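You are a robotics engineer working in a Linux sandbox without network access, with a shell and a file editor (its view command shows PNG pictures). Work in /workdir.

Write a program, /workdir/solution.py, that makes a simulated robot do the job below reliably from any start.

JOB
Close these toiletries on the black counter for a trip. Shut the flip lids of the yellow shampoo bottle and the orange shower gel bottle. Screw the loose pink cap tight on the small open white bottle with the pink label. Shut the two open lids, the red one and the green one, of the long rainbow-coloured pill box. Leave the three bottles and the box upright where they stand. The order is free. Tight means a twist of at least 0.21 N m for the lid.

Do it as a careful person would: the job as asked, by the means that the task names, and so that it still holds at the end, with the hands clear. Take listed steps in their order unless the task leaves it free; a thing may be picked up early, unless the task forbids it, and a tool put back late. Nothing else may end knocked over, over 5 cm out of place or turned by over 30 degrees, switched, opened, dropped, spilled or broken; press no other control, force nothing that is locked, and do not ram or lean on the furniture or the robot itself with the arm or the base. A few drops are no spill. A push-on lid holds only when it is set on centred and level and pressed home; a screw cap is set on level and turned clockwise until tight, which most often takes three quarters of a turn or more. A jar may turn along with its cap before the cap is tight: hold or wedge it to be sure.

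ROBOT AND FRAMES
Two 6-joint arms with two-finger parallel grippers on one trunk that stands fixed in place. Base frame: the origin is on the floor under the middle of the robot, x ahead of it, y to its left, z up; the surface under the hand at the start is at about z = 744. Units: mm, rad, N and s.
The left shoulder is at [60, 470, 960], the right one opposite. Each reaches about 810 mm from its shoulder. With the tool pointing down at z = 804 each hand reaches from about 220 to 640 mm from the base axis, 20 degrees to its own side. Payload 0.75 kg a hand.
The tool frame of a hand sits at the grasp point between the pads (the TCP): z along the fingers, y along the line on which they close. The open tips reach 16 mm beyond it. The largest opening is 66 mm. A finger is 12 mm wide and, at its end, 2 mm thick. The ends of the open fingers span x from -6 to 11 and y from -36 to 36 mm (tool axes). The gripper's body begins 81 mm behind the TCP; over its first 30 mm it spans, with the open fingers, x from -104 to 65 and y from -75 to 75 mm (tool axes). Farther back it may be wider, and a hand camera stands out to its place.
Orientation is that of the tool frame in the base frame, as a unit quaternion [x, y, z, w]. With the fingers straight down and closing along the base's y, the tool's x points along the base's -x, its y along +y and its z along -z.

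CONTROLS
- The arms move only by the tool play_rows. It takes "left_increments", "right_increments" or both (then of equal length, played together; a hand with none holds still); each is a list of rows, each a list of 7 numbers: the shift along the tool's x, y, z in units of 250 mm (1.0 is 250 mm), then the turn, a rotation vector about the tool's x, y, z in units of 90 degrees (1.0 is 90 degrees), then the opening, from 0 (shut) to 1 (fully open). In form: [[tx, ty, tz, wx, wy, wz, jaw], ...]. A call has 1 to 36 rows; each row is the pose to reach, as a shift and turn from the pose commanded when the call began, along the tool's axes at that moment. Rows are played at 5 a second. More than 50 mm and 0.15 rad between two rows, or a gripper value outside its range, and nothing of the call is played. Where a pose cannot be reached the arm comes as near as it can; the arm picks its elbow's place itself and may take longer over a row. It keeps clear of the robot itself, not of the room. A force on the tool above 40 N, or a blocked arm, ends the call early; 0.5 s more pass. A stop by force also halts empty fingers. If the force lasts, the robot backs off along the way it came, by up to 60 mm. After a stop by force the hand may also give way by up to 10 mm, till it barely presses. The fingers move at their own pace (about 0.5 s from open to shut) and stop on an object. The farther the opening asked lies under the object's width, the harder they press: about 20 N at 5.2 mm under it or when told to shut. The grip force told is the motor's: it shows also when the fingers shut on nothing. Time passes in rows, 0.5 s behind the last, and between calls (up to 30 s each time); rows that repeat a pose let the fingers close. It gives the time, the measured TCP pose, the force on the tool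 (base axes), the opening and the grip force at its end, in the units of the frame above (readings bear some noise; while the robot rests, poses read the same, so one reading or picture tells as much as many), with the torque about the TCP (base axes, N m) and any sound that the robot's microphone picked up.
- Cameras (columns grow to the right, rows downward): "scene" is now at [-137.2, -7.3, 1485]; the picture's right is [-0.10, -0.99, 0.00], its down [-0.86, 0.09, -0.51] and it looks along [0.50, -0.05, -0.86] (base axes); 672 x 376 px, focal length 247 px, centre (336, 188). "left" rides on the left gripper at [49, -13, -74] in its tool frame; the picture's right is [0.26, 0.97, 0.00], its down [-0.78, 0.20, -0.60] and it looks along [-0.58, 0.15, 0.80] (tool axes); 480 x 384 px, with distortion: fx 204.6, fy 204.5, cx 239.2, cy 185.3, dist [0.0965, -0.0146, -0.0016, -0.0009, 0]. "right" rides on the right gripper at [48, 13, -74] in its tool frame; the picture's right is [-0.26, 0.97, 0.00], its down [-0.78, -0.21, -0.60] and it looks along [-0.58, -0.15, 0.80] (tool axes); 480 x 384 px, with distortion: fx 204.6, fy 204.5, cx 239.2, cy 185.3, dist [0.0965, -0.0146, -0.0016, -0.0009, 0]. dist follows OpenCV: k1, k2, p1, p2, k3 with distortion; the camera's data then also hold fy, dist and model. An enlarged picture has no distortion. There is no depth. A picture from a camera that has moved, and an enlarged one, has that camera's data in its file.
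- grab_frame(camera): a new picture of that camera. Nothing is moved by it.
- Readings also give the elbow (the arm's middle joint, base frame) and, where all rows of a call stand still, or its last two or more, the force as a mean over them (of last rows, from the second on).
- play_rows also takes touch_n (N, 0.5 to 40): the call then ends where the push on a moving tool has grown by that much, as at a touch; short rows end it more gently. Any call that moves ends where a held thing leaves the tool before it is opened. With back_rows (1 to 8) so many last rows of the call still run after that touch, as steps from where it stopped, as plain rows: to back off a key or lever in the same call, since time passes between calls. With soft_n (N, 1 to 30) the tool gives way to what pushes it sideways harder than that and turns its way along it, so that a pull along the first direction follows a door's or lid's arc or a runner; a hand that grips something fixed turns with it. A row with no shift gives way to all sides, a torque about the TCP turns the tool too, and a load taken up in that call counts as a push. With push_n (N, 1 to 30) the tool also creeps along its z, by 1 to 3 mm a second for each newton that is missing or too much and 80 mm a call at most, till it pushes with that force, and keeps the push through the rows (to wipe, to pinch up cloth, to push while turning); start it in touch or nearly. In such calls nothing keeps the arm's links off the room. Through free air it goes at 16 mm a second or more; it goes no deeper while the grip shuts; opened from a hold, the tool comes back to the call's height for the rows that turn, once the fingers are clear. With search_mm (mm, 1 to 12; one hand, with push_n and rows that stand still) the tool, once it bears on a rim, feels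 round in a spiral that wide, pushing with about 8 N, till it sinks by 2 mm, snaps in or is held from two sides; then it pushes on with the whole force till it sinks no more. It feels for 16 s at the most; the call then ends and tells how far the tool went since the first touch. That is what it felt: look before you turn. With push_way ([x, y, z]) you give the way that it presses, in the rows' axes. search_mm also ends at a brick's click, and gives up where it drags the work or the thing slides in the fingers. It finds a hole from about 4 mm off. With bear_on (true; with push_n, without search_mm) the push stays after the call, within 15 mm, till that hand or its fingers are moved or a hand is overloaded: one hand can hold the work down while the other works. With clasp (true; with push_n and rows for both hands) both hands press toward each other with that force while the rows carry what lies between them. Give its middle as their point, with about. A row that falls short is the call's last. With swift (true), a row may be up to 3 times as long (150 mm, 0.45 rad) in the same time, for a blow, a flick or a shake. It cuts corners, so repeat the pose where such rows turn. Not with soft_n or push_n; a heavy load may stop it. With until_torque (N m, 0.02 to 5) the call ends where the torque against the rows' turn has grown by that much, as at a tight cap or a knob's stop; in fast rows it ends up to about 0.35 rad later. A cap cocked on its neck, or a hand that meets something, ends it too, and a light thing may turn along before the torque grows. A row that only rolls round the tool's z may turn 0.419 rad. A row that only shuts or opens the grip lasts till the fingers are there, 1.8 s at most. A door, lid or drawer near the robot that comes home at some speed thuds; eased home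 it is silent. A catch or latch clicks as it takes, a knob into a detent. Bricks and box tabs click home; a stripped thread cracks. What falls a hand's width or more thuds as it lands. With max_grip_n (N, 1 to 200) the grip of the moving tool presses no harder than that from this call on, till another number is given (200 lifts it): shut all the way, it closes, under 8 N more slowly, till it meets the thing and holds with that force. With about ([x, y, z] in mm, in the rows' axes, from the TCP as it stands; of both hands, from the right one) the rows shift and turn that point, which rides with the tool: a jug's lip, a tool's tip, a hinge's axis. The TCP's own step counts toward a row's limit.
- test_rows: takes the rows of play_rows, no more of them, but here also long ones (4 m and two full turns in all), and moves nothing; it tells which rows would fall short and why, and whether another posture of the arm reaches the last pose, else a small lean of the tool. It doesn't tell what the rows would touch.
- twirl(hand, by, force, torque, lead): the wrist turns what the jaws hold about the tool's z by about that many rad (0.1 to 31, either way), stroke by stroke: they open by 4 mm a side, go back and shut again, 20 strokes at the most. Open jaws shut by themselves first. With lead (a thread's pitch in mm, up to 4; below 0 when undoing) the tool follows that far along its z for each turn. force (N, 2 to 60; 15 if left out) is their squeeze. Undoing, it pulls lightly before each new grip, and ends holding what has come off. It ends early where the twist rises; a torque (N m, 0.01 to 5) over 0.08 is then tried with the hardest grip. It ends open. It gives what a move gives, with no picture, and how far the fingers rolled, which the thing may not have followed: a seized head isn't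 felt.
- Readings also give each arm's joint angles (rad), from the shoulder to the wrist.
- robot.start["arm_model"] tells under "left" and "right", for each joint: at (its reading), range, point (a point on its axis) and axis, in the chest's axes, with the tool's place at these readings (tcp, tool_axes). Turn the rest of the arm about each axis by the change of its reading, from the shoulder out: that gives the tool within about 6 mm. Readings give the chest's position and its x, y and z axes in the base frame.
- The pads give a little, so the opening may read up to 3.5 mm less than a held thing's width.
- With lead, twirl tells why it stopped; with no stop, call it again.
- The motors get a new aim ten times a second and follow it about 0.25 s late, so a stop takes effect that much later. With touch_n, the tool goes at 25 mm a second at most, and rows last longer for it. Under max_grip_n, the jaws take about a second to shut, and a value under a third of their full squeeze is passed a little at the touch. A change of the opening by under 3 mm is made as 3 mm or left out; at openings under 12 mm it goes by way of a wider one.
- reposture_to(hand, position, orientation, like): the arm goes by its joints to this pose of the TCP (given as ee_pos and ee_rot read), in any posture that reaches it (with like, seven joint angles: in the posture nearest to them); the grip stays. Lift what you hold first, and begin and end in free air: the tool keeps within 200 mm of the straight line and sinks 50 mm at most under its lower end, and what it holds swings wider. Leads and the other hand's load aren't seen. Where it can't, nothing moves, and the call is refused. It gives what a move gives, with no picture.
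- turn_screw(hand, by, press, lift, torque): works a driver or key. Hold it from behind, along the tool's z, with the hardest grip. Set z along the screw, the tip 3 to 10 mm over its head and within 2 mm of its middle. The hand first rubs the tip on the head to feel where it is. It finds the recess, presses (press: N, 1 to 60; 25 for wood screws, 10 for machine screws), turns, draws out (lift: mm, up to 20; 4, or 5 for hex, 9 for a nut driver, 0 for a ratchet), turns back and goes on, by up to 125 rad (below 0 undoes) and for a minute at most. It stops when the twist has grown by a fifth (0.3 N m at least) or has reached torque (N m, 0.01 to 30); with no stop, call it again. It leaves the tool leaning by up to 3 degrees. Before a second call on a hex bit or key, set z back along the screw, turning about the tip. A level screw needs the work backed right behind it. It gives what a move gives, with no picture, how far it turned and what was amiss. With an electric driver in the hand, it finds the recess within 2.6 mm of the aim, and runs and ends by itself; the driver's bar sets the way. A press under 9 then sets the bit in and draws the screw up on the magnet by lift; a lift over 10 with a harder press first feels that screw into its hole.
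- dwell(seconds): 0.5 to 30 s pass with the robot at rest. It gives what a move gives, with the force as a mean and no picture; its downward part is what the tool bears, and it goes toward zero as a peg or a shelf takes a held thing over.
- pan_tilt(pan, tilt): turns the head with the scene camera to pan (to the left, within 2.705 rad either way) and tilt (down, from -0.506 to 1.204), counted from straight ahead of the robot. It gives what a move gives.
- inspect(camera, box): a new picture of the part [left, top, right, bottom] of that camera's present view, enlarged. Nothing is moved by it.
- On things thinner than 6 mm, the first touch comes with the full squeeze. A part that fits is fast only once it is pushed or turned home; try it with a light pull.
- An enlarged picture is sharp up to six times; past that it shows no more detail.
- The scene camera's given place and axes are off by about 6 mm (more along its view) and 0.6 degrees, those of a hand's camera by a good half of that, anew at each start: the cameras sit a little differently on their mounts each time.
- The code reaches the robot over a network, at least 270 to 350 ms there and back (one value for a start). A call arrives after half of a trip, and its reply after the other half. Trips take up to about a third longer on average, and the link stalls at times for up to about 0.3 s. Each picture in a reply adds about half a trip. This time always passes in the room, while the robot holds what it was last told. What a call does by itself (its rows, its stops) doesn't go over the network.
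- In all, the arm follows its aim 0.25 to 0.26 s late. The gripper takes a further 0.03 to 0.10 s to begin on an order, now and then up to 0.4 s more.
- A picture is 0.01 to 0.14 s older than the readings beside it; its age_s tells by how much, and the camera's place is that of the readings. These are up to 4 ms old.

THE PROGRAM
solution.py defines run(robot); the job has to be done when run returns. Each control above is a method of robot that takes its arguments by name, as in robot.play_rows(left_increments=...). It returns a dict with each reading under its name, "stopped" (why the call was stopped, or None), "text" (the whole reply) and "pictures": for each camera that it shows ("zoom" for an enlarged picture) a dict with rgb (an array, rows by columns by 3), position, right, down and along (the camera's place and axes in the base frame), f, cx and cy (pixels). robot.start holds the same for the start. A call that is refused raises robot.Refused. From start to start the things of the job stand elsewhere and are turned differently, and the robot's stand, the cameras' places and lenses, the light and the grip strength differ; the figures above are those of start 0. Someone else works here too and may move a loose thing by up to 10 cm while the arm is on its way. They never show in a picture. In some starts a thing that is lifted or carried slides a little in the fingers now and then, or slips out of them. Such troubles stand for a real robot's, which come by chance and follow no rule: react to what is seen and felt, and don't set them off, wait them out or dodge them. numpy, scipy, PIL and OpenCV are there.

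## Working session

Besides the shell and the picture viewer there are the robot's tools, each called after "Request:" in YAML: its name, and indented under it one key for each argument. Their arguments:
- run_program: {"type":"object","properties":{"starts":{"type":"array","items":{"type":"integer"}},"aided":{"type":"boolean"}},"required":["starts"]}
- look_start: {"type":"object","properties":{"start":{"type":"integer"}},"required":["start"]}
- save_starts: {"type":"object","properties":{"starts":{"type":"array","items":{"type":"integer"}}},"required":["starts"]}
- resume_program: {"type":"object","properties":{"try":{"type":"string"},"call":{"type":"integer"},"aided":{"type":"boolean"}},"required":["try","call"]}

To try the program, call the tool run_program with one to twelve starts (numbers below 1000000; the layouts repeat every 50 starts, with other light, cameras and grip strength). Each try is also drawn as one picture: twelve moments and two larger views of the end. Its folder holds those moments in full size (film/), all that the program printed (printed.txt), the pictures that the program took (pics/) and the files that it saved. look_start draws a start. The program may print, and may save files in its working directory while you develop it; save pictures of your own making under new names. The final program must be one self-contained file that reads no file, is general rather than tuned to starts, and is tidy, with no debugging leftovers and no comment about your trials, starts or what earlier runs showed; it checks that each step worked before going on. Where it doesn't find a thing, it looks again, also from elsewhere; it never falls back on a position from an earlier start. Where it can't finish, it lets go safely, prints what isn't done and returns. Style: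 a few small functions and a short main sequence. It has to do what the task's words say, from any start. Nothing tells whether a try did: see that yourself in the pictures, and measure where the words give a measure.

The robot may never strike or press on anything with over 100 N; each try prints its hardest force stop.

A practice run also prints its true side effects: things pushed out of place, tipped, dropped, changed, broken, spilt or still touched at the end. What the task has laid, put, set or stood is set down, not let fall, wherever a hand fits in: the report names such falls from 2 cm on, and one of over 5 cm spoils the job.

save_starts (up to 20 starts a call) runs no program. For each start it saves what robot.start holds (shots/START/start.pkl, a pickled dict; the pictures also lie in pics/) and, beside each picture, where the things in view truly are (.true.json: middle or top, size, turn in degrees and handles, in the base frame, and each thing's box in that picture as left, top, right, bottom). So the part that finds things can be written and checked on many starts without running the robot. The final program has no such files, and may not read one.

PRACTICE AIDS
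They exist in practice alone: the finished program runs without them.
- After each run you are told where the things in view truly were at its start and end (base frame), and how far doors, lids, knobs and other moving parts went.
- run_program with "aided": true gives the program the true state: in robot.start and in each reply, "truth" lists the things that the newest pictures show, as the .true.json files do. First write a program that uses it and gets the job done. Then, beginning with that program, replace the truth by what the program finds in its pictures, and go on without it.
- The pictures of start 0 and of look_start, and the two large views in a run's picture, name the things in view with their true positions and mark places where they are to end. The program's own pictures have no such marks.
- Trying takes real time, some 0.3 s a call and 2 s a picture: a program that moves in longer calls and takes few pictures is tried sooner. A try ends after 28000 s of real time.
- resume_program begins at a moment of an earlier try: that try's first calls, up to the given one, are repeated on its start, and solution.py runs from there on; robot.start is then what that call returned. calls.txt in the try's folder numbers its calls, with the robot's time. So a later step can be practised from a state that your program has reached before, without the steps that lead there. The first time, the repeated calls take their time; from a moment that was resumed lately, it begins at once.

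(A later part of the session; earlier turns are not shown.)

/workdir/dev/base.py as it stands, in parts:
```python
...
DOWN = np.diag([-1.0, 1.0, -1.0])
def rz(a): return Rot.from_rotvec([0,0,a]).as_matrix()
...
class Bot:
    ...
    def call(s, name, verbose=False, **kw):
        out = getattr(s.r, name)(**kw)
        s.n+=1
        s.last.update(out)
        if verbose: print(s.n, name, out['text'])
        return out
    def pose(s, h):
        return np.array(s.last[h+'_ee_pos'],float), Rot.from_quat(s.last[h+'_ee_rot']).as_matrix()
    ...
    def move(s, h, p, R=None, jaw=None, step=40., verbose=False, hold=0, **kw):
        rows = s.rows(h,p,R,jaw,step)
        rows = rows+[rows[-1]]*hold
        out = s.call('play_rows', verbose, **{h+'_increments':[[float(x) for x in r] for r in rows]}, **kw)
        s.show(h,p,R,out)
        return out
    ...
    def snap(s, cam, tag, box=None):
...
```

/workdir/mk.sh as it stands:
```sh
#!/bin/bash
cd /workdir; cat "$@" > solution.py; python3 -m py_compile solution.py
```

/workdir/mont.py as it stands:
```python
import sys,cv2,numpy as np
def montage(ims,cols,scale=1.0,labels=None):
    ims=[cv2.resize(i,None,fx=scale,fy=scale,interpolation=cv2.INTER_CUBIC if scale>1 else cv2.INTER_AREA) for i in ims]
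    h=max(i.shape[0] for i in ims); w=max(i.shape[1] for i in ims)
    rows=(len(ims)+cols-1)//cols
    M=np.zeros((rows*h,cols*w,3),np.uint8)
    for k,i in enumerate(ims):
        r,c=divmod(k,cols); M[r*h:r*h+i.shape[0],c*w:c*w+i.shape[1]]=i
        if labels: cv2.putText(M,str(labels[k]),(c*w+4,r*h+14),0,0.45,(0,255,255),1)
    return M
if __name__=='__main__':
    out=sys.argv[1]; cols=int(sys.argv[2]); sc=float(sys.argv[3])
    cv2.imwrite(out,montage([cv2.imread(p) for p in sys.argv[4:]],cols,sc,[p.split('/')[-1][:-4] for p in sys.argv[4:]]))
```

View /workdir/tmp/m.png

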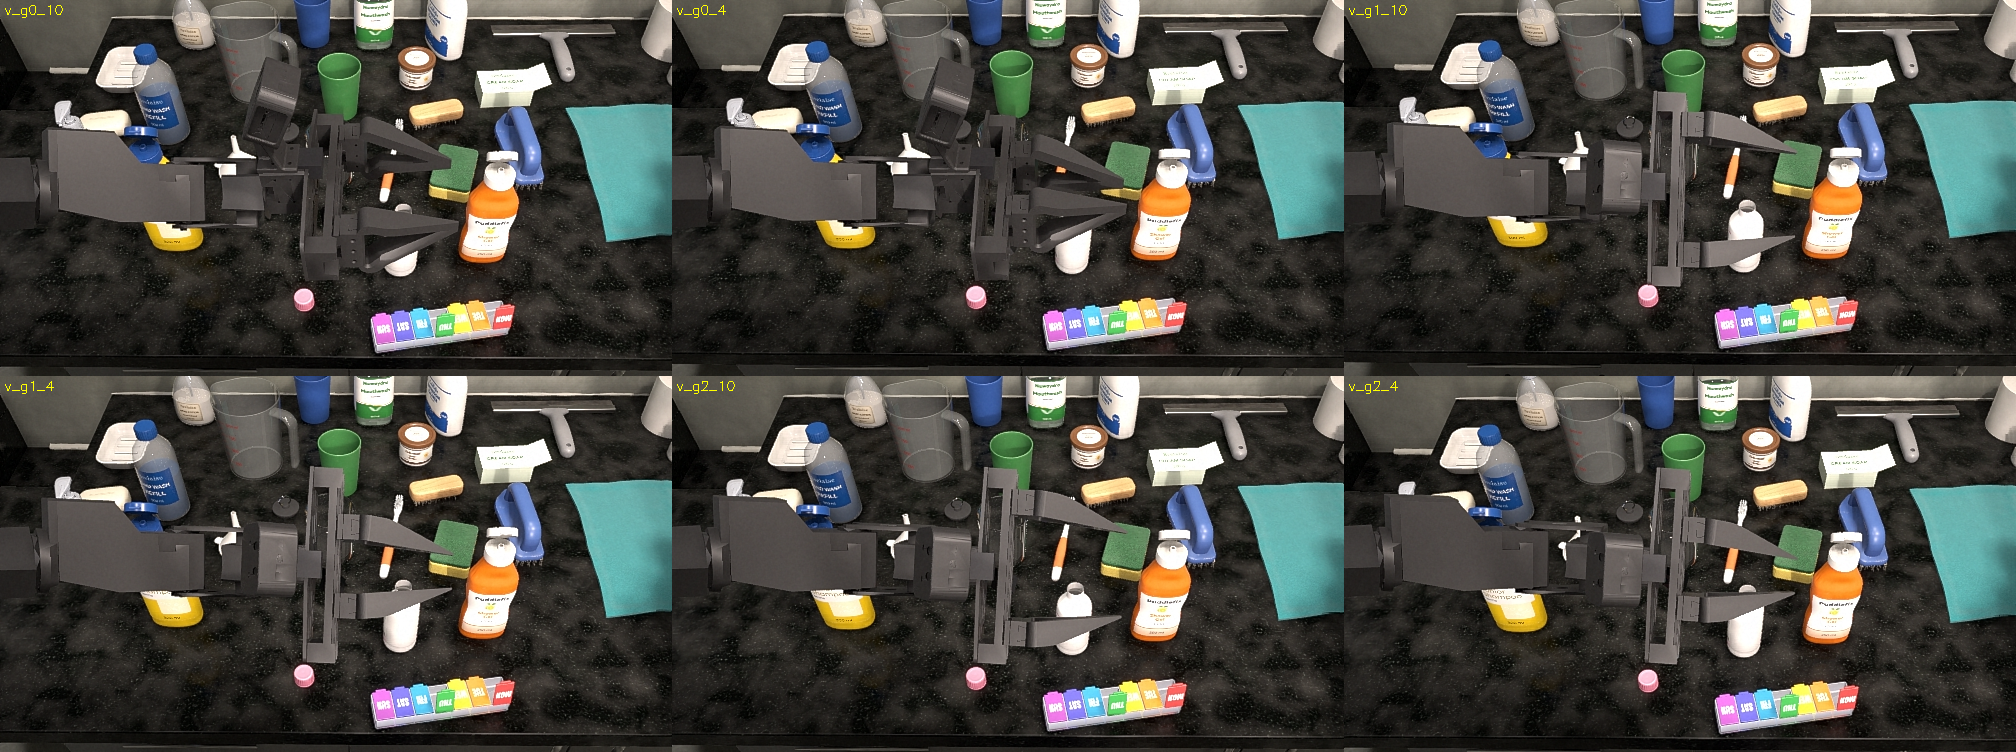

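```bash
cd /workdir; cat > dev/loc.py <<'E'
import numpy as np, cv2
from scipy.spatial.transform import Rotation as Rot
from scipy.optimize import least_squares
TABLE=744.0
class Cam:
    def __init__(s, pic):
        s.rgb=pic['rgb']; s.p=np.array(pic['position'],float)
        s.R=Rot.from_matrix(np.stack([pic['right'],pic['down'],pic['along']],1)).as_matrix()
        s.K=np.array([[pic['f'],0,pic['cx']],[0,pic.get('fy',pic['f']),pic['cy']],[0,0,1.0]])
        s.dist=np.array(pic['dist'],float) if pic.get('dist') is not None else np.zeros(5)
    def project(s,P,p=None,R=None):
        d=(np.asarray(P,float)-(s.p if p is None else p))@(s.R if R is None else R)
        z=np.maximum(d[...,2],1e-3); x=np.clip(d[...,0]/z,-2,2); y=np.clip(d[...,1]/z,-2,2)
        k1,k2,p1,p2,k3=s.dist; r2=x*x+y*y; q=np.minimum(r2,2.5); g=1+k1*q+k2*q*q+k3*q**3
        x,y=x*g+2*p1*x*y+p2*(r2+2*x*x), y*g+p1*(r2+2*y*y)+2*p2*x*y
        return np.stack([s.K[0,2]+s.K[0,0]*x,s.K[1,2]+s.K[1,1]*y],-1)
    def rays(s,uv):
        uv=np.asarray(uv,float)
        xy=cv2.undistortPoints(uv.reshape(-1,1,2),s.K,s.dist).reshape(uv.shape)
        return np.concatenate([xy,np.ones(uv.shape[:-1]+(1,))],-1)@s.R.T
    def on_plane(s,uv,z):
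        d=s.rays(uv); return s.p+d*((z-s.p[2])/d[...,2:3])

X0,X1,Y0,Y1=150,780,-520,560
def grid(res):
    X,Y=np.meshgrid(np.arange(X0,X1,res,dtype=float),np.arange(Y0,Y1,res,dtype=float),indexing='ij')
    return np.stack([X,Y,np.full_like(X,TABLE)],-1)
def stone(rgb):
    f=rgb.astype(np.float32); g=cv2.GaussianBlur(f,(0,0),1.5)
    hi,lo=g.max(2),g.min(2)
    bad=(hi>165)|(hi-lo>0.3*hi+14)
    return f.mean(2), cv2.dilate(bad.astype(np.uint8),np.ones((5,5),np.uint8))==0
def flat(cam,res,hide=None):
    g,ok=stone(cam.rgb)
    if hide is not None: ok&=~hide
    G=grid(res); uv=cam.project(G).astype(np.float32)
    if res>1.5: g=cv2.GaussianBlur(g,(0,0),0.8)
    im=cv2.remap(g,uv[...,0],uv[...,1],cv2.INTER_LINEAR)
    m=cv2.remap(ok.astype(np.float32),uv[...,0],uv[...,1],cv2.INTER_LINEAR)>0.99
    return im,m
def band(im,m,s1,s2):
    m=m.astype(np.float32); l=np.log(im+12)*m
    f=lambda s: cv2.GaussianBlur(l,(0,0),s)/(cv2.GaussianBlur(m,(0,0),s)+1e-4)
    return (f(s1)-f(s2))*m
class Map:
    def __init__(s,cams):
        s.lv={}
        for res,s1,s2 in ((3.0,0.7,5.0),(1.0,1.0,6.0)):
            acc=0;w=0
            for c in cams:
                im,m=flat(c,res); acc=acc+band(im,m,s1,s2); w=w+m.astype(np.float32)
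            s.lv[res]=((acc/np.maximum(w,1)).astype(np.float32),w>0,s1,s2)
    def match(s,cam,res,half,reach,step,hide):
        M,mm,s1,s2=s.lv[res]; im,m=flat(cam,res,hide); B=band(im,m,s1,s2)
        cover=cv2.blur(m.astype(np.float32),(2*half+1,)*2)*cv2.blur(mm.astype(np.float32),(2*half+1,)*2)
        e=half+reach; A=[];C=[];S=[]
        for i in range(e,M.shape[0]-e,step):
            for j in range(e,M.shape[1]-e,step):
                if cover[i,j]<0.75: continue
                r=cv2.matchTemplate(M[i-e:i+e+1,j-e:j+e+1],B[i-half:i+half+1,j-half:j+half+1],cv2.TM_CCOEFF_NORMED)
                _,v,_,(b,a)=cv2.minMaxLoc(r)
                if v<0.45 or min(a,b)==0 or max(a,b)==2*reach: continue
                da=0.5*(r[a-1,b]-r[a+1,b])/(r[a-1,b]-2*v+r[a+1,b]-1e-9); db=0.5*(r[a,b-1]-r[a,b+1])/(r[a,b-1]-2*v+r[a,b+1]-1e-9)
                A.append([X0+i*res,Y0+j*res,TABLE]); C.append([X0+(i+a-reach+da)*res,Y0+(j+b-reach+db)*res,TABLE]); S.append(v)
        return np.array(A).reshape(-1,3),np.array(C).reshape(-1,3),np.array(S)
    def locate(s,cam,hide=None,verbose=False):
        for k,(res,half,reach,step,tol) in enumerate(((3.0,9,20,6,5.0),(3.0,9,4,6,2.0),(1.0,18,5,18,1.0),(1.0,18,3,18,0.7))):
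            A,C,S=s.match(cam,res,half,reach,step,hide)
            if len(A)<10: return None
            uv=cam.project(A)
            H,inl=cv2.findHomography(A[:,:2],C[:,:2],cv2.RANSAC,tol*1.5) if k else cv2.estimateAffine2D(A[:,:2].copy(),C[:,:2].copy(),ransacReprojThreshold=tol*1.5)
            if H is None: return None
            inl=inl.ravel()>0
            if inl.sum()<10: return None
            p0,R0=cam.p.copy(),cam.R.copy()
            def f(x): return np.r_[(cam.project(C[inl],p0+x[:3],Rot.from_rotvec(x[3:]/200).as_matrix()@R0)-uv[inl]).ravel(),x*0.02]
            r=least_squares(f,np.zeros(6),loss='soft_l1',f_scale=0.4*tol)
            cam.p=p0+r.x[:3]; cam.R=Rot.from_rotvec(r.x[3:]/200).as_matrix()@R0
            rms=np.sqrt(np.mean(r.fun[:-6]**2))
            if verbose: print('   ',k,len(A),inl.sum(),round(rms,2),np.round(r.x,2))
        return inl.sum(),rms
E
cat > dev/an2.py <<'E'
import sys,glob,pickle,time; sys.path.insert(0,'dev')
from loc import *
np.set_printoptions(suppress=True,linewidth=200)
D=sys.argv[1]
ld=lambda p: pickle.load(open(p,'rb'))
M=Map([Cam(ld(p)['pic']) for p in sorted(glob.glob(D+'/rec_map_[0-9]*.pkl'))])
cv2.imwrite('tmp/map.png',np.clip(M.lv[1.0][0][::-1,::-1]*400+128,0,255).astype(np.uint8))
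out=[]
for p in sorted(glob.glob(D+'/rec_[lr][0-9][0-9].pkl')):
    r=ld(p); h=r['cam']; c=Cam(r['pic']); p0,R0=c.p.copy(),c.R.copy()
    t=time.time(); q=M.locate(c); t=time.time()-t
    dR=c.R@R0.T; tcp=np.array(r[h+'_ee_pos']); Rt=Rot.from_quat(r[h+'_ee_rot']).as_matrix()
    tcp2=c.p+dR@(tcp-p0)
    print(p[-7:-4],tcp,'n',q and (q[0],round(q[1],2)),'dtcp',np.round(tcp2-tcp,1),'drot',np.round(np.degrees(Rot.from_matrix(dR).as_rotvec()),2),'tool',np.round(np.degrees(Rt.T@Rot.from_matrix(dR).as_rotvec()),2),'%.1fs'%t)
    out.append((h,np.array(r[h+'_joint angles']),tcp,Rt,tcp2,dR@Rt,q))
pickle.dump(out,open(D+'/loc.pkl','wb'))
E
python3 dev/an2.py runs/004_start0;python3 dev/an2.py runs/004_start1; ls runs/004_start0/rec_map*
```

```text
l00 [ 301.3  199.1 1061.1] n (np.int64(362), np.float64(0.11)) dtcp [-6.   0.4  2.8] drot [1.16 1.11 1.63] tool [-1.17  1.12 -1.61] 0.7s
l01 [330.8  78.9 999.4] n (np.int64(439), np.float64(0.12)) dtcp [-6.7  1.   3.4] drot [1.3 1.  1.6] tool [-1.31  1.   -1.6 ] 0.7s
l02 [329.7  77.9 999.1] n (np.int64(261), np.float64(0.15)) dtcp [-3.2  0.2  3. ] drot [1.13 0.74 1.59] tool [-0.25  1.32 -1.59] 0.6s
l03 [330.1  80.  997.5] n (np.int64(323), np.float64(0.17)) dtcp [-9.4 -0.9  3.6] drot [1.24 1.32 1.66] tool [-1.81  0.04 -1.66] 0.7s
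l04 [329.6  81.1 996.9] n (np.int64(447), np.float64(0.13)) dtcp [-6.7  0.9  3.4] drot [1.29 1.01 1.61] tool [-1.28  1.02 -1.62] 0.7s
l05 [ 401.3   59.1 1024.3] n (np.int64(359), np.float64(0.11)) dtcp [-7.4  0.8  2.8] drot [1.21 1.08 1.56] tool [-1.23  1.07 -1.56] 0.6s
l06 [ 398.7  301.  1037.3] n (np.int64(293), np.float64(0.1)) dtcp [-6.8 -2.2  2.6] drot [0.7  1.35 1.61] tool [-0.68  1.36 -1.62] 0.5s
l07 [ 298.8  300.2 1041.8] n (np.int64(284), np.float64(0.12)) dtcp [-6.1 -0.9  2.6] drot [0.89 1.27 1.63] tool [-0.9   1.26 -1.62] 0.6s
l08 [290.6 330.7 879. ] n (np.int64(178), np.float64(0.15)) dtcp [-5.9 -1.7  3.4] drot [0.88 1.27 1.73] tool [-0.88  1.26 -1.74] 0.5s
l09 [ 290.   329.5 1019.4] n (np.int64(252), np.float64(0.12)) dtcp [-6.1 -1.5  2.6] drot [0.8  1.28 1.63] tool [-0.79  1.29 -1.62] 0.6s
l10 [ 328.2   46.5 1053.2] n (np.int64(215), np.float64(0.15)) dtcp [-3.2  1.1 -1.6] drot [0.48 1.53 1.53] tool [ 0.03  1.22 -1.86] 0.5s
l11 [ 331.5   49.  1048.1] n (np.int64(125), np.float64(0.17)) dtcp [-3.9 -3.8  2. ] drot [-0.01  1.62  1.36] tool [ 0.89 -0.36 -1.89] 0.4s
l12 [ 329.4   50.5 1049.8] n (np.int64(223), np.float64(0.16)) dtcp [-10.2  -5.7  -1.3] drot [-0.17  2.61  0.17] tool [-0.62 -1.45 -2.1 ] 0.5s
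l13 [ 360.8   -0.7 1000. ] n (np.int64(190), np.float64(0.18)) dtcp [-10.6  -6.2  -1.4] drot [0.02 2.46 0.5 ] tool [-0.2  -1.43 -2.05] 0.5s
l14 [ 329.6   49.9 1050.4] n (np.int64(84), np.float64(0.11)) dtcp [-5.2 -3.1  0.9] drot [-0.31  2.04  0.68] tool [ 0.86 -0.25 -1.98] 0.4s
l15 [ 330.    49.3 1049.1] n (np.int64(214), np.float64(0.15)) dtcp [-4.1  1.3 -1.7] drot [0.44 1.41 1.53] tool [-0.04  1.12 -1.8 ] 0.5s
r00 [ 301.1 -197.8 1059.5] n (np.int64(290), np.float64(0.09)) dtcp [-3.7 -8.4  2. ] drot [-3.31 -2.65 -3.22] tool [ 3.31 -2.64  3.24] 0.6s
r01 [ 330.1  -78.4 1000. ] n (np.int64(317), np.float64(0.11)) dtcp [-4.5 -8.2  0.9] drot [-2.98 -2.99 -3.11] tool [ 2.99 -2.98  3.11] 0.6s
r02 [330.3 -78.6 999. ] n (np.int64(172), np.float64(0.14)) dtcp [-5.7 -8.2  0.3] drot [-3.16 -3.02 -3.08] tool [-0.   -4.37  3.09] 0.5s
r03 [330.4 -81.7 995. ] n (np.int64(327), np.float64(0.12)) dtcp [-3.9 -6.8  1.2] drot [-3.03 -2.88 -3.08] tool [4.14 0.21 3.12] 0.7s
r04 [329.5 -79.8 997.7] n (np.int64(318), np.float64(0.12)) dtcp [-4.4 -8.1  0.6] drot [-3.02 -3.   -3.09] tool [ 2.99 -3.    3.12] 0.6s
r05 [ 401.2  -58.7 1025.2] n (np.int64(295), np.float64(0.09)) dtcp [-6.9 -7.9  0.2] drot [-3.13 -2.56 -4.31] tool [ 3.16 -2.62  4.25] 0.5s
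r06 [ 400.3 -300.6 1040. ] n (np.int64(156), np.float64(0.1)) dtcp [-6.7 -9.8  3.1] drot [-3.96 -1.27 -3.03] tool [ 3.96 -1.29  3.02] 0.4s
r07 [ 298.2 -301.5 1042.9] n (np.int64(225), np.float64(0.09)) dtcp [ -4.5 -10.2   3.5] drot [-3.74 -1.84 -2.94] tool [ 3.78 -1.81  2.9 ] 0.5s
r08 [ 289.7 -330.2  878.3] n (np.int64(169), np.float64(0.11)) dtcp [-6.8 -9.6  3.6] drot [-3.19 -1.19 -0.86] tool [ 3.2  -1.18  0.84] 0.4s
r09 [ 290.5 -330.4 1020.7] n (np.int64(218), np.float64(0.1)) dtcp [ -5.2 -10.5   3.5] drot [-3.93 -1.6  -2.68] tool [ 3.91 -1.61  2.7 ] 0.4s
r10 [ 329.   -47.2 1051.5] n (np.int64(358), np.float64(0.11)) dtcp [-7.4 -6.6 -1.2] drot [-1.71 -1.04 -2.15] tool [2.67 0.88 0.82] 0.6s
r11 [ 330.9  -49.1 1050.6] n (np.int64(348), np.float64(0.09)) dtcp [-8.4 -4.7 -0.3] drot [-2.   -0.9  -2.13] tool [-1.02  2.78  0.79] 0.6s
r12 [ 329.9  -50.5 1049.9] n (np.int64(414), np.float64(0.09)) dtcp [-18.1  -1.6  -5.1] drot [-1.23  0.32  0.19] tool [-0.31 -1.17 -0.44] 0.7s
r13 [361.    0.7 999.9] n (np.int64(362), np.float64(0.12)) dtcp [-19.5  -1.7  -5.4] drot [-1.14  0.54  0.64] tool [ 0.17 -1.33 -0.45] 0.7s
r14 [ 329.8  -49.7 1050.4] n (np.int64(217), np.float64(0.11)) dtcp [-15.8  -1.   -2.6] drot [-1.27  0.51  0.37] tool [-1.35 -0.11 -0.4 ] 0.5s
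r15 [ 329.8  -50.4 1049.4] n (np.int64(350), np.float64(0.12)) dtcp [-7.5 -6.8 -1. ] drot [-1.71 -1.07 -2.14] tool [2.7  0.85 0.82] 0.6s
l00 [ 300.4  197.9 1060.2] n (np.int64(397), np.float64(0.16)) dtcp [0.2 7.3 2.6] drot [-1.    1.2  -3.01] tool [1.02 1.18 3.01] 0.7s
l01 [ 330.2   78.6 1000.1] n (np.int64(438), np.float64(0.17)) dtcp [1.6 8.  3. ] drot [-0.92  1.35 -3.03] tool [0.91 1.36 3.02] 0.7s
l02 [331.   78.7 999.5] n (np.int64(276), np.float64(0.22)) dtcp [6.6 7.9 2.8] drot [-0.99  1.27 -2.94] tool [1.61 0.15 2.94] 0.7s
l03 [328.5  80.1 996.5] n (np.int64(313), np.float64(0.13)) dtcp [-1.2  3.9  3.6] drot [-0.88  1.62 -2.99] tool [-0.56  1.73  3.01] 0.6s
l04 [330.1  80.4 997.2] n (np.int64(433), np.float64(0.18)) dtcp [1.5 7.9 2.6] drot [-0.9   1.38 -2.98] tool [0.88 1.36 3.  ] 0.7s
l05 [ 400.9   59.3 1021.6] n (np.int64(374), np.float64(0.2)) dtcp [2.5 8.3 3.2] drot [-1.01  1.16 -3.54] tool [1.02 1.16 3.54] 0.6s
l06 [ 399.9  300.5 1038.9] n (np.int64(291), np.float64(0.21)) dtcp [2.1 6.4 2.8] drot [-1.51  0.56 -2.87] tool [1.5  0.56 2.88] 0.5s
l07 [ 298.3  300.8 1041.5] n (np.int64(318), np.float64(0.18)) dtcp [0.8 6.3 2.7] drot [-1.29  0.89 -2.83] tool [1.33 0.9  2.81] 0.6s
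l08 [290.1 330.4 879.4] n (np.int64(231), np.float64(0.21)) dtcp [3.1 7.  1.4] drot [-1.1   0.67 -1.76] tool [1.11 0.67 1.76] 0.5s
l09 [ 290.5  330.  1019.8] n (np.int64(315), np.float64(0.17)) dtcp [1.4 6.1 2.6] drot [-1.43  0.83 -2.71] tool [1.41 0.83 2.72] 0.6s
l10 [ 330.2   45.8 1057.2] n (np.int64(263), np.float64(0.16)) dtcp [8.9 8.2 1.4] drot [ 0.05 -0.28 -2.12] tool [ 0.97 -0.1   1.91] 0.5s
l11 [ 329.5   49.5 1047.2] n (np.int64(218), np.float64(0.14)) dtcp [12.1  1.9  6.8] drot [-0.22  0.17 -2.3 ] tool [ 0.02 -1.46  1.8 ] 0.5s
l12 [ 330.1   49.4 1049.3] n (np.int64(336), np.float64(0.2)) dtcp [6.3 1.1 6.1] drot [ 0.78 -1.05 -0.67] tool [ 0.06 -0.08  1.46] 0.6s
l13 [361.2  -0.8 999.9] n (np.int64(301), np.float64(0.22)) dtcp [7.5 1.3 6. ] drot [ 0.89 -1.12 -0.39] tool [ 0.36 -0.06  1.43] 0.6s
l14 [ 328.1   49.2 1050.2] n (np.int64(158), np.float64(0.08)) dtcp [14.9  6.3  9.1] drot [ 0.62 -0.94 -0.59] tool [0.02 0.03 1.27] 0.4s
l15 [ 329.8   50.5 1050.6] n (np.int64(263), np.float64(0.16)) dtcp [8.9 8.4 1.3] drot [ 0.04 -0.22 -2.15] tool [ 0.98 -0.08  1.93] 0.5s
r00 [ 300.9 -198.2 1059.5] n (np.int64(324), np.float64(0.17)) dtcp [5.1 7.5 3.1] drot [ 0.61 -2.35  2.42] tool [-0.62 -2.36 -2.4 ] 0.6s
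r01 [ 330.   -77.9 1000.3] n (np.int64(326), np.float64(0.19)) dtcp [5.3 8.2 2.6] drot [ 0.9  -2.29  2.47] tool [-0.89 -2.27 -2.48] 0.6s
r02 [330.4 -79.  998.1] n (np.int64(190), np.float64(0.15)) dtcp [7.5 6.1 2.5] drot [ 0.61 -2.31  2.45] tool [-2.09 -1.18 -2.45] 0.5s
r03 [329.6 -81.2 994.5] n (np.int64(208), np.float64(0.2)) dtcp [3.  8.3 2.4] drot [ 1.   -1.89  2.47] tool [ 0.69 -2.04 -2.46] 0.7s
r04 [329.5 -79.5 998.7] n (np.int64(327), np.float64(0.19)) dtcp [5.3 8.3 2.7] drot [ 0.86 -2.31  2.47] tool [-0.86 -2.31 -2.46] 0.7s
r05 [ 400.9  -60.2 1025.1] n (np.int64(255), np.float64(0.24)) dtcp [5.6 8.5 3.2] drot [ 0.67 -2.38  2.16] tool [-0.69 -2.36 -2.18] 0.5s
r06 [ 399.9 -301.2 1039.6] n (np.int64(195), np.float64(0.19)) dtcp [5.5 5.3 3.7] drot [-0.24 -2.56  2.38] tool [ 0.25 -2.55 -2.39] 0.4s
r07 [ 298.8 -300.4 1040.7] n (np.int64(243), np.float64(0.14)) dtcp [5.4 5.8 3.1] drot [ 0.11 -2.45  2.45] tool [-0.14 -2.45 -2.45] 0.5s
r08 [ 289.7 -329.8  878.6] n (np.int64(191), np.float64(0.23)) dtcp [6.4 4.7 2.3] drot [ 0.21 -2.17  2.94] tool [-0.23 -2.15 -2.96] 0.5s
r09 [ 290.7 -330.  1020.3] n (np.int64(231), np.float64(0.15)) dtcp [5.4 5.3 3.1] drot [-0.06 -2.47  2.5 ] tool [ 0.06 -2.48 -2.49] 0.5s
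r10 [ 328.9  -47.1 1053.2] n (np.int64(255), np.float64(0.13)) dtcp [-0.   6.6  7.3] drot [ 0.32 -2.85  2.3 ] tool [ 0.62 -1.81 -3.13] 0.6s
r11 [ 331.5  -49.3 1048.5] n (np.int64(234), np.float64(0.13)) dtcp [-0.1  3.7  7. ] drot [-0.4  -2.38  2.32] tool [ 0.98  0.55 -3.15] 0.5s
r12 [ 330.   -50.8 1050.2] n (np.int64(301), np.float64(0.2)) dtcp [-0.3  1.4  4.7] drot [-0.77 -3.51  1.48] tool [ 0.01  1.29 -3.67] 0.8s
r13 [ 361.9    0.9 1000.3] n (np.int64(291), np.float64(0.24)) dtcp [2.2 0.9 5. ] drot [-0.7  -3.2   1.54] tool [ 0.17  1.12 -3.44] 0.7s
r14 [ 330.3  -52.1 1053. ] n (np.int64(127), np.float64(0.15)) dtcp [-1.9  4.2  6.9] drot [-0.84 -2.98  1.98] tool [ 0.88 -0.4  -3.54] 0.5s
r15 [ 328.9  -51.  1050. ] n (np.int64(258), np.float64(0.14)) dtcp [0.2 6.5 7.4] drot [ 0.36 -2.87  2.32] tool [ 0.61 -1.86 -3.15] 0.6s
runs/004_start0/rec_map_0.pkl
runs/004_start0/rec_map_1.pkl
runs/004_start0/rec_map_2.pkl
runs/004_start0/rec_map_3.pkl
runs/004_start0/rec_map_full.pkl
```

```bash
cd /workdir; cat > dev/an3.py <<'E'
import sys,glob,pickle,time; sys.path.insert(0,'dev'); sys.path.insert(0,'.')
from loc import *
from mont import montage
ims=[]
for D in ['runs/004_start0','runs/004_start1']:
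  for h in 'lr':
    rs=[pickle.load(open(p,'rb')) for p in sorted(glob.glob(D+'/rec_%s0[0-9].pkl'%h))]
    I=np.array([r['pic']['rgb'].astype(np.float32).mean(2) for r in rs])
    m=np.log(I+10).mean(0); m=(m-np.log(25))/(np.log(110)-np.log(25))
    im=cv2.cvtColor(np.clip(m*255,0,255).astype(np.uint8),cv2.COLOR_GRAY2BGR)
    r=rs[0]; c=Cam(r['pic']); hh=r['cam']; p=np.array(r[hh+'_ee_pos']); R=Rot.from_quat(r[hh+'_ee_rot']).as_matrix()
    print(h,(c.p-p)@R, np.round(R.T@c.R,3).T.tolist())
    im=cv2.resize(im[80:300,60:420],None,fx=2.5,fy=2.5,interpolation=cv2.INTER_CUBIC)
    for x in (-6,0,6):
        for y in (-33,33):
            u,v=(c.project(p+R@[x,y,16])-[60,80]+0.5)*2.5
            cv2.circle(im,(int(u),int(v)),2,(0,0,255),-1)
    ims.append(im)
cv2.imwrite('tmp/m.png',montage(ims,2))
E
python3 dev/an3.py
```

```text
l [ 48.52901826 -13.79909483 -73.74611426] [[0.257, 0.967, 0.0], [-0.775, 0.206, -0.597], [-0.577, 0.153, 0.802]]
r [ 48.          13.10149399 -74.65300299] [[-0.256, 0.967, 0.0], [-0.775, -0.205, -0.598], [-0.578, -0.153, 0.802]]
l [ 47.71256189 -12.35942141 -73.65952851] [[0.256, 0.967, 0.0], [-0.776, 0.205, -0.596], [-0.576, 0.152, 0.803]]
r [ 48.7773023   13.00138099 -74.24815737] [[-0.255, 0.967, -0.001], [-0.776, -0.206, -0.597], [-0.577, -0.152, 0.802]]
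```

View /workdir/tmp/m.png

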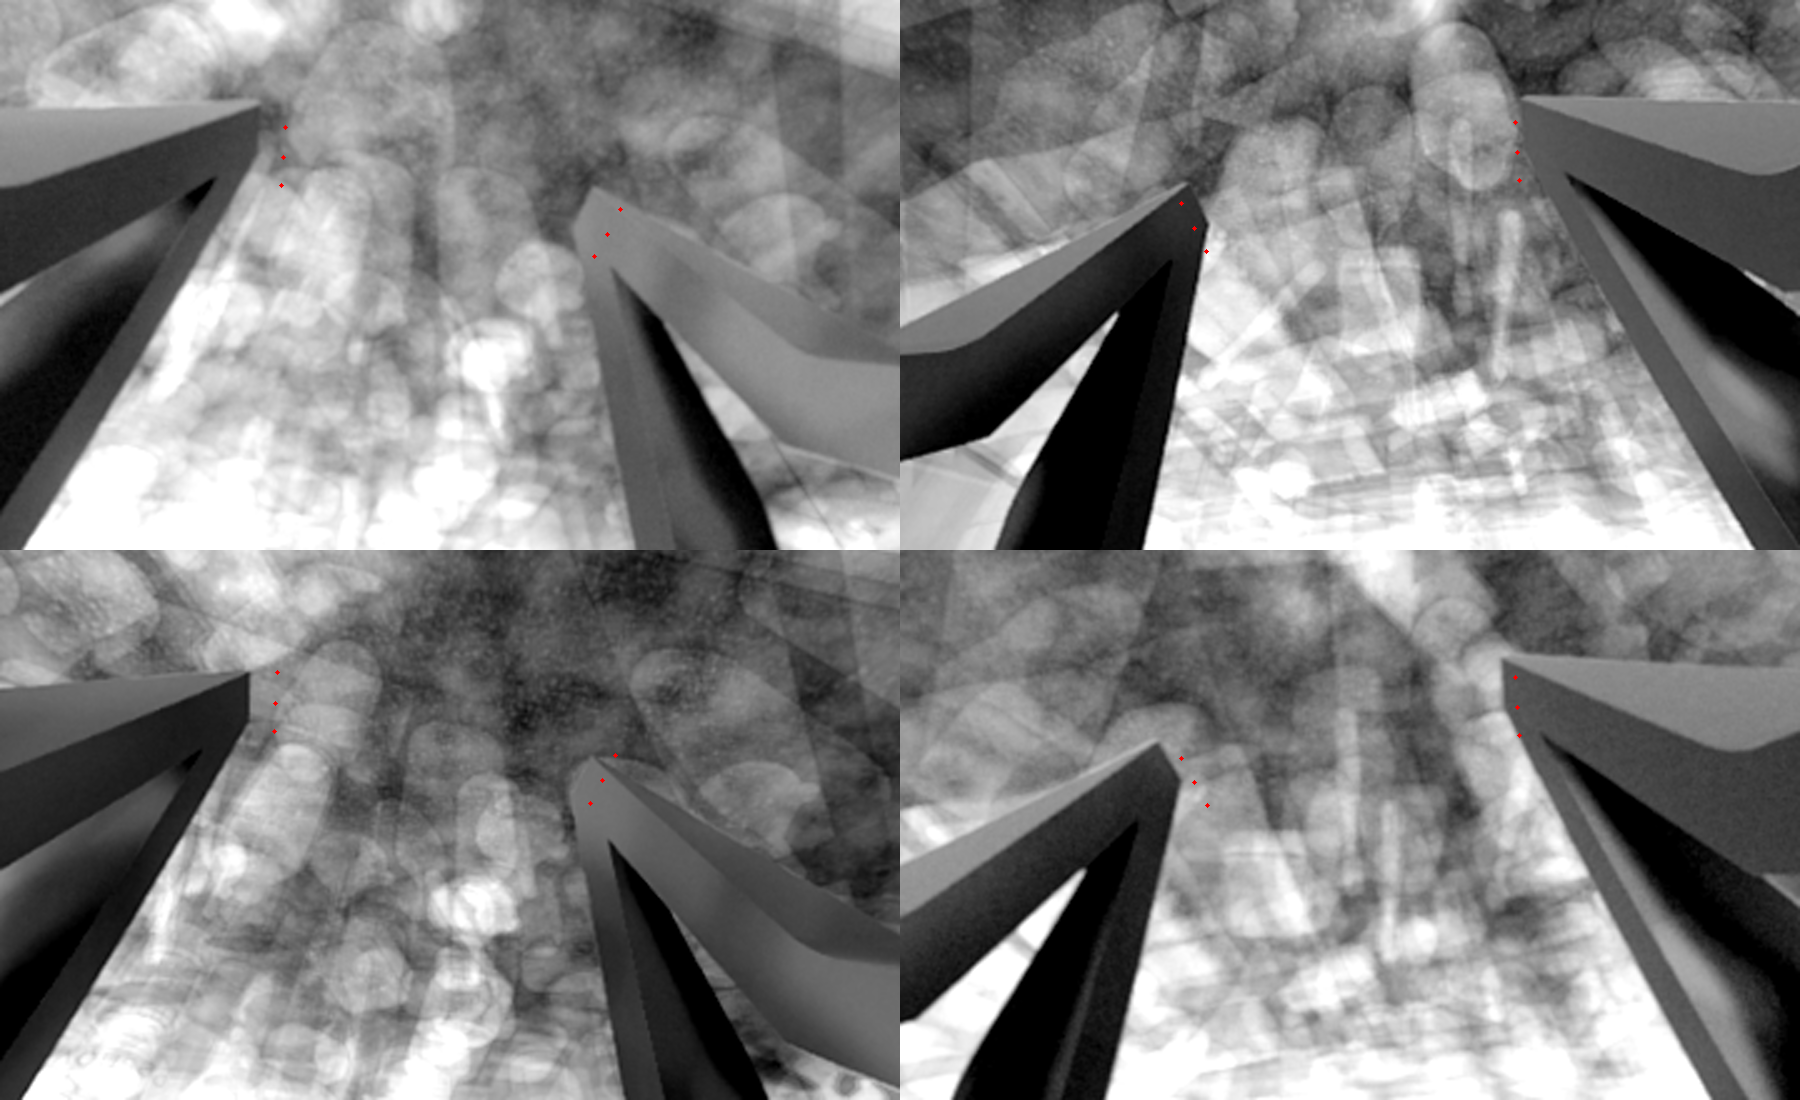

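```bash
cd /workdir; cat > dev/an4.py <<'E'
import sys,glob,pickle,time; sys.path.insert(0,'dev')
from loc import *
np.set_printoptions(suppress=True,linewidth=200,precision=2)
rv=lambda v: Rot.from_rotvec(v).as_matrix()
J=[0,1,3,4,5,6]
def fk(m,q,full=False):
    R=np.eye(3);t=np.array([0,0,960.]);fr=[]
    for j in J:
        a=np.array(m['axis'][j]);a=a/np.linalg.norm(a);p=np.array(m['point'][j])
        fr.append((R@p+t,R@a))
        Q=rv(a*(q[j]-m['at'][j])); t=R@(p-Q@p)+t; R=R@Q
    p=R@m['tcp']+t; Rt=R@Rot.from_matrix(np.array(m['tool_axes']).T).as_matrix()
    return (p,Rt,fr) if full else (p,Rt)
def grav(m,q):
    p,R,fr=fk(m,q,True)
    ms=[(1,0.8,(fr[1][0]*0.3+fr[2][0]*0.7)),(2,0.32,(fr[2][0]*.5+fr[3][0]*.5)),(3,0.41,fr[3][0]*.4+fr[4][0]*.6),(4,0.11,fr[4][0]+R[:,2]*45),(5,0.6,p+R@[-24,0,-90])]
    return np.array([sum(np.cross(c-fr[i][0],[0,0,-9.8*ms_])@fr[i][1]/1000 for k,ms_,c in ms if k>=i) for i in range(6)])
if __name__=='__main__':
  for D in sys.argv[1:]:
    st=pickle.load(open(D+'/start.pkl','rb')); L=pickle.load(open(D+'/loc.pkl','rb'))
    for h in ('left','right'):
        m=st['arm_model'][h]; d=[l for l in L if l[0]==h]
        print(D,h,'fk check',np.abs([fk(m,l[1])[0]-l[2] for l in d]).max(0))
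        G=[grav(m,l[1]) for l in d]
        def res(x,show=False):
            out=[]
            for l,g in zip(d,G):
                q=l[1].copy(); p0,R0=fk(m,q); q[J]+=x[:6]/57.3+g*x[18:24]/57.3
                p,R=fk(m,q); p=p-p0+l[2]; R=R@R0.T@l[3]
                W=rv(x[9:12]/57.3); c=np.array([350,0,744.])
                p=p+R@x[12:15]; R=R@rv(x[15:18]/57.3)
                p=W@(p-c)*(1+x[24]/100)+c+x[6:9]; R=W@R
                out.append(np.r_[p-l[4],3*57.3*Rot.from_matrix(R@l[5].T).as_rotvec()])
            out=np.array(out)
            if show: print(np.sqrt((out**2).mean(0)))
            return np.r_[out.ravel()/0.5,x/np.r_[[3]*6,[8]*3,[1]*3,[4]*3,[.4]*3,[.5]*6,1]]
        r=least_squares(res,np.zeros(25)); res(r.x,True); x=r.x
        sd=np.sqrt(np.diag(np.linalg.inv(r.jac.T@r.jac)))
        print(' joints',x[:6],'world',x[6:12],'\n mount',x[12:18],'sd',sd[12:15],'flex',x[18:24],'scale',x[24])
E
python3 dev/an4.py runs/004_start0 runs/004_start1
```

```text
runs/004_start0 left fk check [0.45 0.38 0.47]
[0.32 0.33 0.3  0.23 0.23 0.23]
 joints [ 0.6   0.08 -0.73  0.06  1.43  1.94] world [ 0.27 -4.8   0.22 -0.21  0.13  0.26] 
 mount [ 0.59  4.62 -4.4  -0.35 -0.04 -0.04] sd [0.21 0.22 0.65] flex [-0.    0.    0.18  0.06 -0.14  0.03] scale -0.40643284381536365
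runs/004_start0 right fk check [0.75 0.51 0.57]
[0.24 0.19 0.23 0.12 0.11 0.13]
 joints [ 1.08  0.43  0.17 -3.76  0.72  3.94] world [-6.61 -5.5  -1.76 -0.37 -0.17 -0.29] 
 mount [-0.69 -1.46 -4.8  -0.14 -0.11  0.07] sd [0.2  0.22 0.65] flex [ 0.   -0.   -0.12 -0.04  0.1   0.03] scale -0.38470401356546235
runs/004_start1 left fk check [0.46 0.56 1.  ]
[0.43 0.36 0.54 0.2  0.27 0.14]
 joints [-0.89 -0.42  0.44  1.9   0.37 -3.34] world [ 4.33  0.56 -1.12  0.05 -0.05 -0.5 ] 
 mount [ 3.46  5.72 -0.84 -0.15 -0.1   0.06] sd [0.21 0.22 0.65] flex [ 0.    0.02 -0.15 -0.03  0.09 -0.13] scale 0.22054945379718016
runs/004_start1 right fk check [0.63 0.34 0.94]
[0.61 0.48 0.84 0.4  0.33 0.19]
 joints [ 0.1  -0.96  1.65 -0.85 -1.47 -2.19] world [ 0.91  1.23 -2.79 -0.45 -0.16  0.07] 
 mount [-1.52  2.78 -0.39 -0.28 -0.27 -0.04] sd [0.21 0.22 0.66] flex [-0.    0.04 -0.41  0.07  0.56  0.06] scale 0.11572595538814388
```

```bash
cd /workdir; cat > dev/kin.py <<'E'
def rx(a): c,s=np.cos(a),np.sin(a); return np.array([[1,0,0],[0,c,-s],[0,s,c]])
def ry(a): c,s=np.cos(a),np.sin(a); return np.array([[c,0,s],[0,1,0],[-s,0,c]])
JJ=[0,1,3,4,5,6]
class Kin:
    def __init__(s,start,h):
        m=start['arm_model'][h]; P=np.array(m['point']); s.sg=m['axis'][0][2]
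        s.sh=P[1]+[0,0,start['chest position'][2]]
        s.L=[np.linalg.norm(P[3]-P[1]),np.linalg.norm(P[5]-P[3]),np.linalg.norm(m['tcp']-P[5])]
        s.bend=np.arccos((P[3]-P[1])[2]/s.L[0])-m['at'][1]
    def fk(s,q):
        A=rz(s.sg*q[0]); e=s.sh+A@ry(q[1]+s.bend)[:,2]*s.L[0]
        B=A@ry(q[1]+q[2]-np.pi/2); w=e+B[:,0]*s.L[1]
        R=B@rx(s.sg*q[3])@ry(q[4])@rx(s.sg*q[5])@ry(np.pi/2)
        return w+R[:,2]*s.L[2],R
    def jac(s,q):
        p,R=s.fk(q); J=[]
        for j in range(6):
            d=np.zeros(6); d[j]=1e-5; p1,R1=s.fk(q+d)
            J.append(np.r_[(p1-p)/1000,Rot.from_matrix(R1@R.T).as_rotvec()]/1e-5)
        return np.array(J).T
E
cat > dev/e3.py <<'E'
def run(robot):
    b=Bot(robot); h='left'; K=Kin(robot.start,h)
    Q=lambda: np.array(b.last[h+'_joint angles'])[JJ]
    st={'q':Q()}; log=[]
    def rec(tag):
        F=np.r_[b.last[h+'_force'],b.last[h+'_moment']]
        log.append((tag,b.last['clock'],st['q'].copy(),Q(),K.jac(Q()).T@F,F,np.array(b.last[h+'_ee_pos']),np.array(b.last[h+'_ee_rot'])))
    def goq(q,tag,n=None,hold=0):
        p0,R0=K.fk(st['q']); n=n or int(np.ceil(np.abs(q-st['q']).max()/0.06))
        rows=[]
        for k in range(1,n+1):
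            p,R=K.fk(st['q']+(q-st['q'])*k/n)
            rows.append([*(R0.T@(p-p0)/250),*(Rot.from_matrix(R0.T@R).as_rotvec()/(np.pi/2)),1.0])
        b.call('play_rows',left_increments=[[float(x) for x in r] for r in rows+[rows[-1]]*hold]); st['q']=q.copy(); rec(tag)
    b.move('right',[300,-520,1100],DOWN)
    print(K.fk(Q()),b.pose(h))
    q0=np.array([0.9,0.2,1.3,0,1.64,0.9])
    goq(q0,'go')
    for t in (0.5,1,2,4,8,16): b.call('dwell',seconds=t); rec('dwell')
    for sg in (1,-1,1):
        for k in range(14): goq(st['q']+sg*np.array([1,-1,1,1,-1,1])*0.005,'step',1)
    for t in (0.5,1,2,4): b.call('dwell',seconds=t); rec('dwell')
    for sg in (-1,1,-1,1):
        goq(st['q']+sg*np.array([1,-1,1,1,-1,1])*0.1,'big',3)
        for t in (0.5,1): b.call('dwell',seconds=t); rec('dwell')
    pickle.dump(log,open('log.pkl','wb'))
    goq(np.array([1.3,-0.3,1.9,0,0.3,0.0]),'go')
    pic=b.snap('scene','s0')
    for i,a in enumerate([-0.75,0.8]):
        goq(np.array([1.3,-0.3,1.9,0,0.3,a]),'go')
        p,R=b.pose(h); u,v=project(pic,p-R[:,2]*70)[0]; z=3
        w,hh=336/z,188/z
        b.snap('scene','g%d'%i,[u-w,v-hh,u+w,v+hh])
E
./mk.sh dev/base.py dev/kin.py dev/e3.py
```

```text
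(no output)
```

Request:
run_program:
  starts: [0]

```text
start 0: the program ran to its end; ended at 135 s after 72 calls; force stops 0; side effects: none; picture: runs/005_start0/film.png
truly, at the start (base frame, mm): junior shampoo bottle flip lid middle [460.0, 290.0, 958.0], turned to 50.0 degrees (shut 0.0, open 150.0); shower gel bottle flip lid middle [440.0, -170.0, 938.0], turned to 50.0 degrees (shut 0.0, open 150.0); polish remover bottle middle [408.0, -47.0, 810.0], turned 97.0 degrees; flip middle [292.0, -178.0, 789.0], turned to 80.0 degrees (shut 0.0, open 125.0); flip middle [279.0, -101.0, 789.0], turned to 80.0 degrees (shut 0.0, open 125.0); lid middle [340.0, 90.0, 753.0], turned -90.0 degrees; flip middle [285.0, -21.0, 768.0], turned to -0.0 degrees (shut 0.0, open 125.0); shower gel bottle middle [430.0, -170.0, 832.0], turned -90.0 degrees; flip middle [290.0, -47.0, 768.0], turned to -0.0 degrees (shut 0.0, open 125.0); flip middle [302.0, -124.0, 768.0], turned to -0.0 degrees (shut 0.0, open 125.0); flip middle [306.0, -149.0, 768.0], turned to -0.0 degrees (shut 0.0, open 125.0); flip middle [294.0, -72.0, 768.0], turned to -0.0 degrees (shut 0.0, open 125.0); pill box middle [297.0, -98.0, 755.0], turned 99.0 degrees; junior shampoo bottle middle [450.0, 290.0, 841.0], turned -90.0 degrees; tumbler middle [590.0, 60.0, 790.0], turned -90.0 degrees
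truly, at the end (base frame, mm): shower gel bottle flip lid middle [440.0, -170.0, 938.0], turned to 50.0 degrees (shut 0.0, open 150.0); polish remover bottle middle [408.0, -47.0, 810.0], turned 97.0 degrees; flip middle [292.0, -178.0, 789.0], turned to 80.0 degrees (shut 0.0, open 125.0); flip middle [279.0, -101.0, 789.0], turned to 80.0 degrees (shut 0.0, open 125.0); flip middle [285.0, -21.0, 768.0], turned to -0.0 degrees (shut 0.0, open 125.0); flip middle [290.0, -47.0, 768.0], turned to -0.0 degrees (shut 0.0, open 125.0); flip middle [294.0, -72.0, 768.0], turned to -0.0 degrees (shut 0.0, open 125.0)
truly, parts that move: junior shampoo bottle flip lid turns from 0 (shut) to 150 (open) degrees: 50 at the start, 50 to 50 on the way, 50 at the end; shower gel bottle flip lid turns from 0 (shut) to 150 (open) degrees: 50 at the start, 50 to 50 on the way, 50 at the end; flip turns from 0 (shut) to 125 (open) degrees: 80 at the start, 80 to 80 on the way, 80 at the end; flip turns from 0 (shut) to 125 (open) degrees: 80 at the start, 80 to 80 on the way, 80 at the end; flip turns from 0 (shut) to 125 (open) degrees: -0 at the start, -0 to -0 on the way, -0 at the end; flip turns from 0 (shut) to 125 (open) degrees: -0 at the start, -0 to -0 on the way, -0 at the end; flip turns from 0 (shut) to 125 (open) degrees: -0 at the start, -0 to -0 on the way, -0 at the end; flip turns from 0 (shut) to 125 (open) degrees: -0 at the start, -0 to -0 on the way, -0 at the end
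#1 t=2.7 right [ 295.9 -518.7 1097.4] err [-4.1  1.3 -2.6] rot [0.8 0.5 0. ] F [-9.6, 2.8, -7.7] M [0.01, 0.39, -0.03] w 66.0 0.0 
(array([ 278.0856732 ,   82.66103762, 1078.91839838]), array([[-0.99997941,  0.00203287, -0.00608708],
       [ 0.00196698,  0.99993962,  0.01081119],
       [ 0.00610869,  0.01079899, -0.99992303]])) (array([ 278. ,   82.5, 1078.5]), array([[-9.99982001e-01,  2.99989800e-05, -5.99979601e-03],
       [-2.99989800e-05,  9.99950002e-01,  9.99966001e-03],
       [ 5.99979601e-03,  9.99966001e-03, -9.99932002e-01]]))
```

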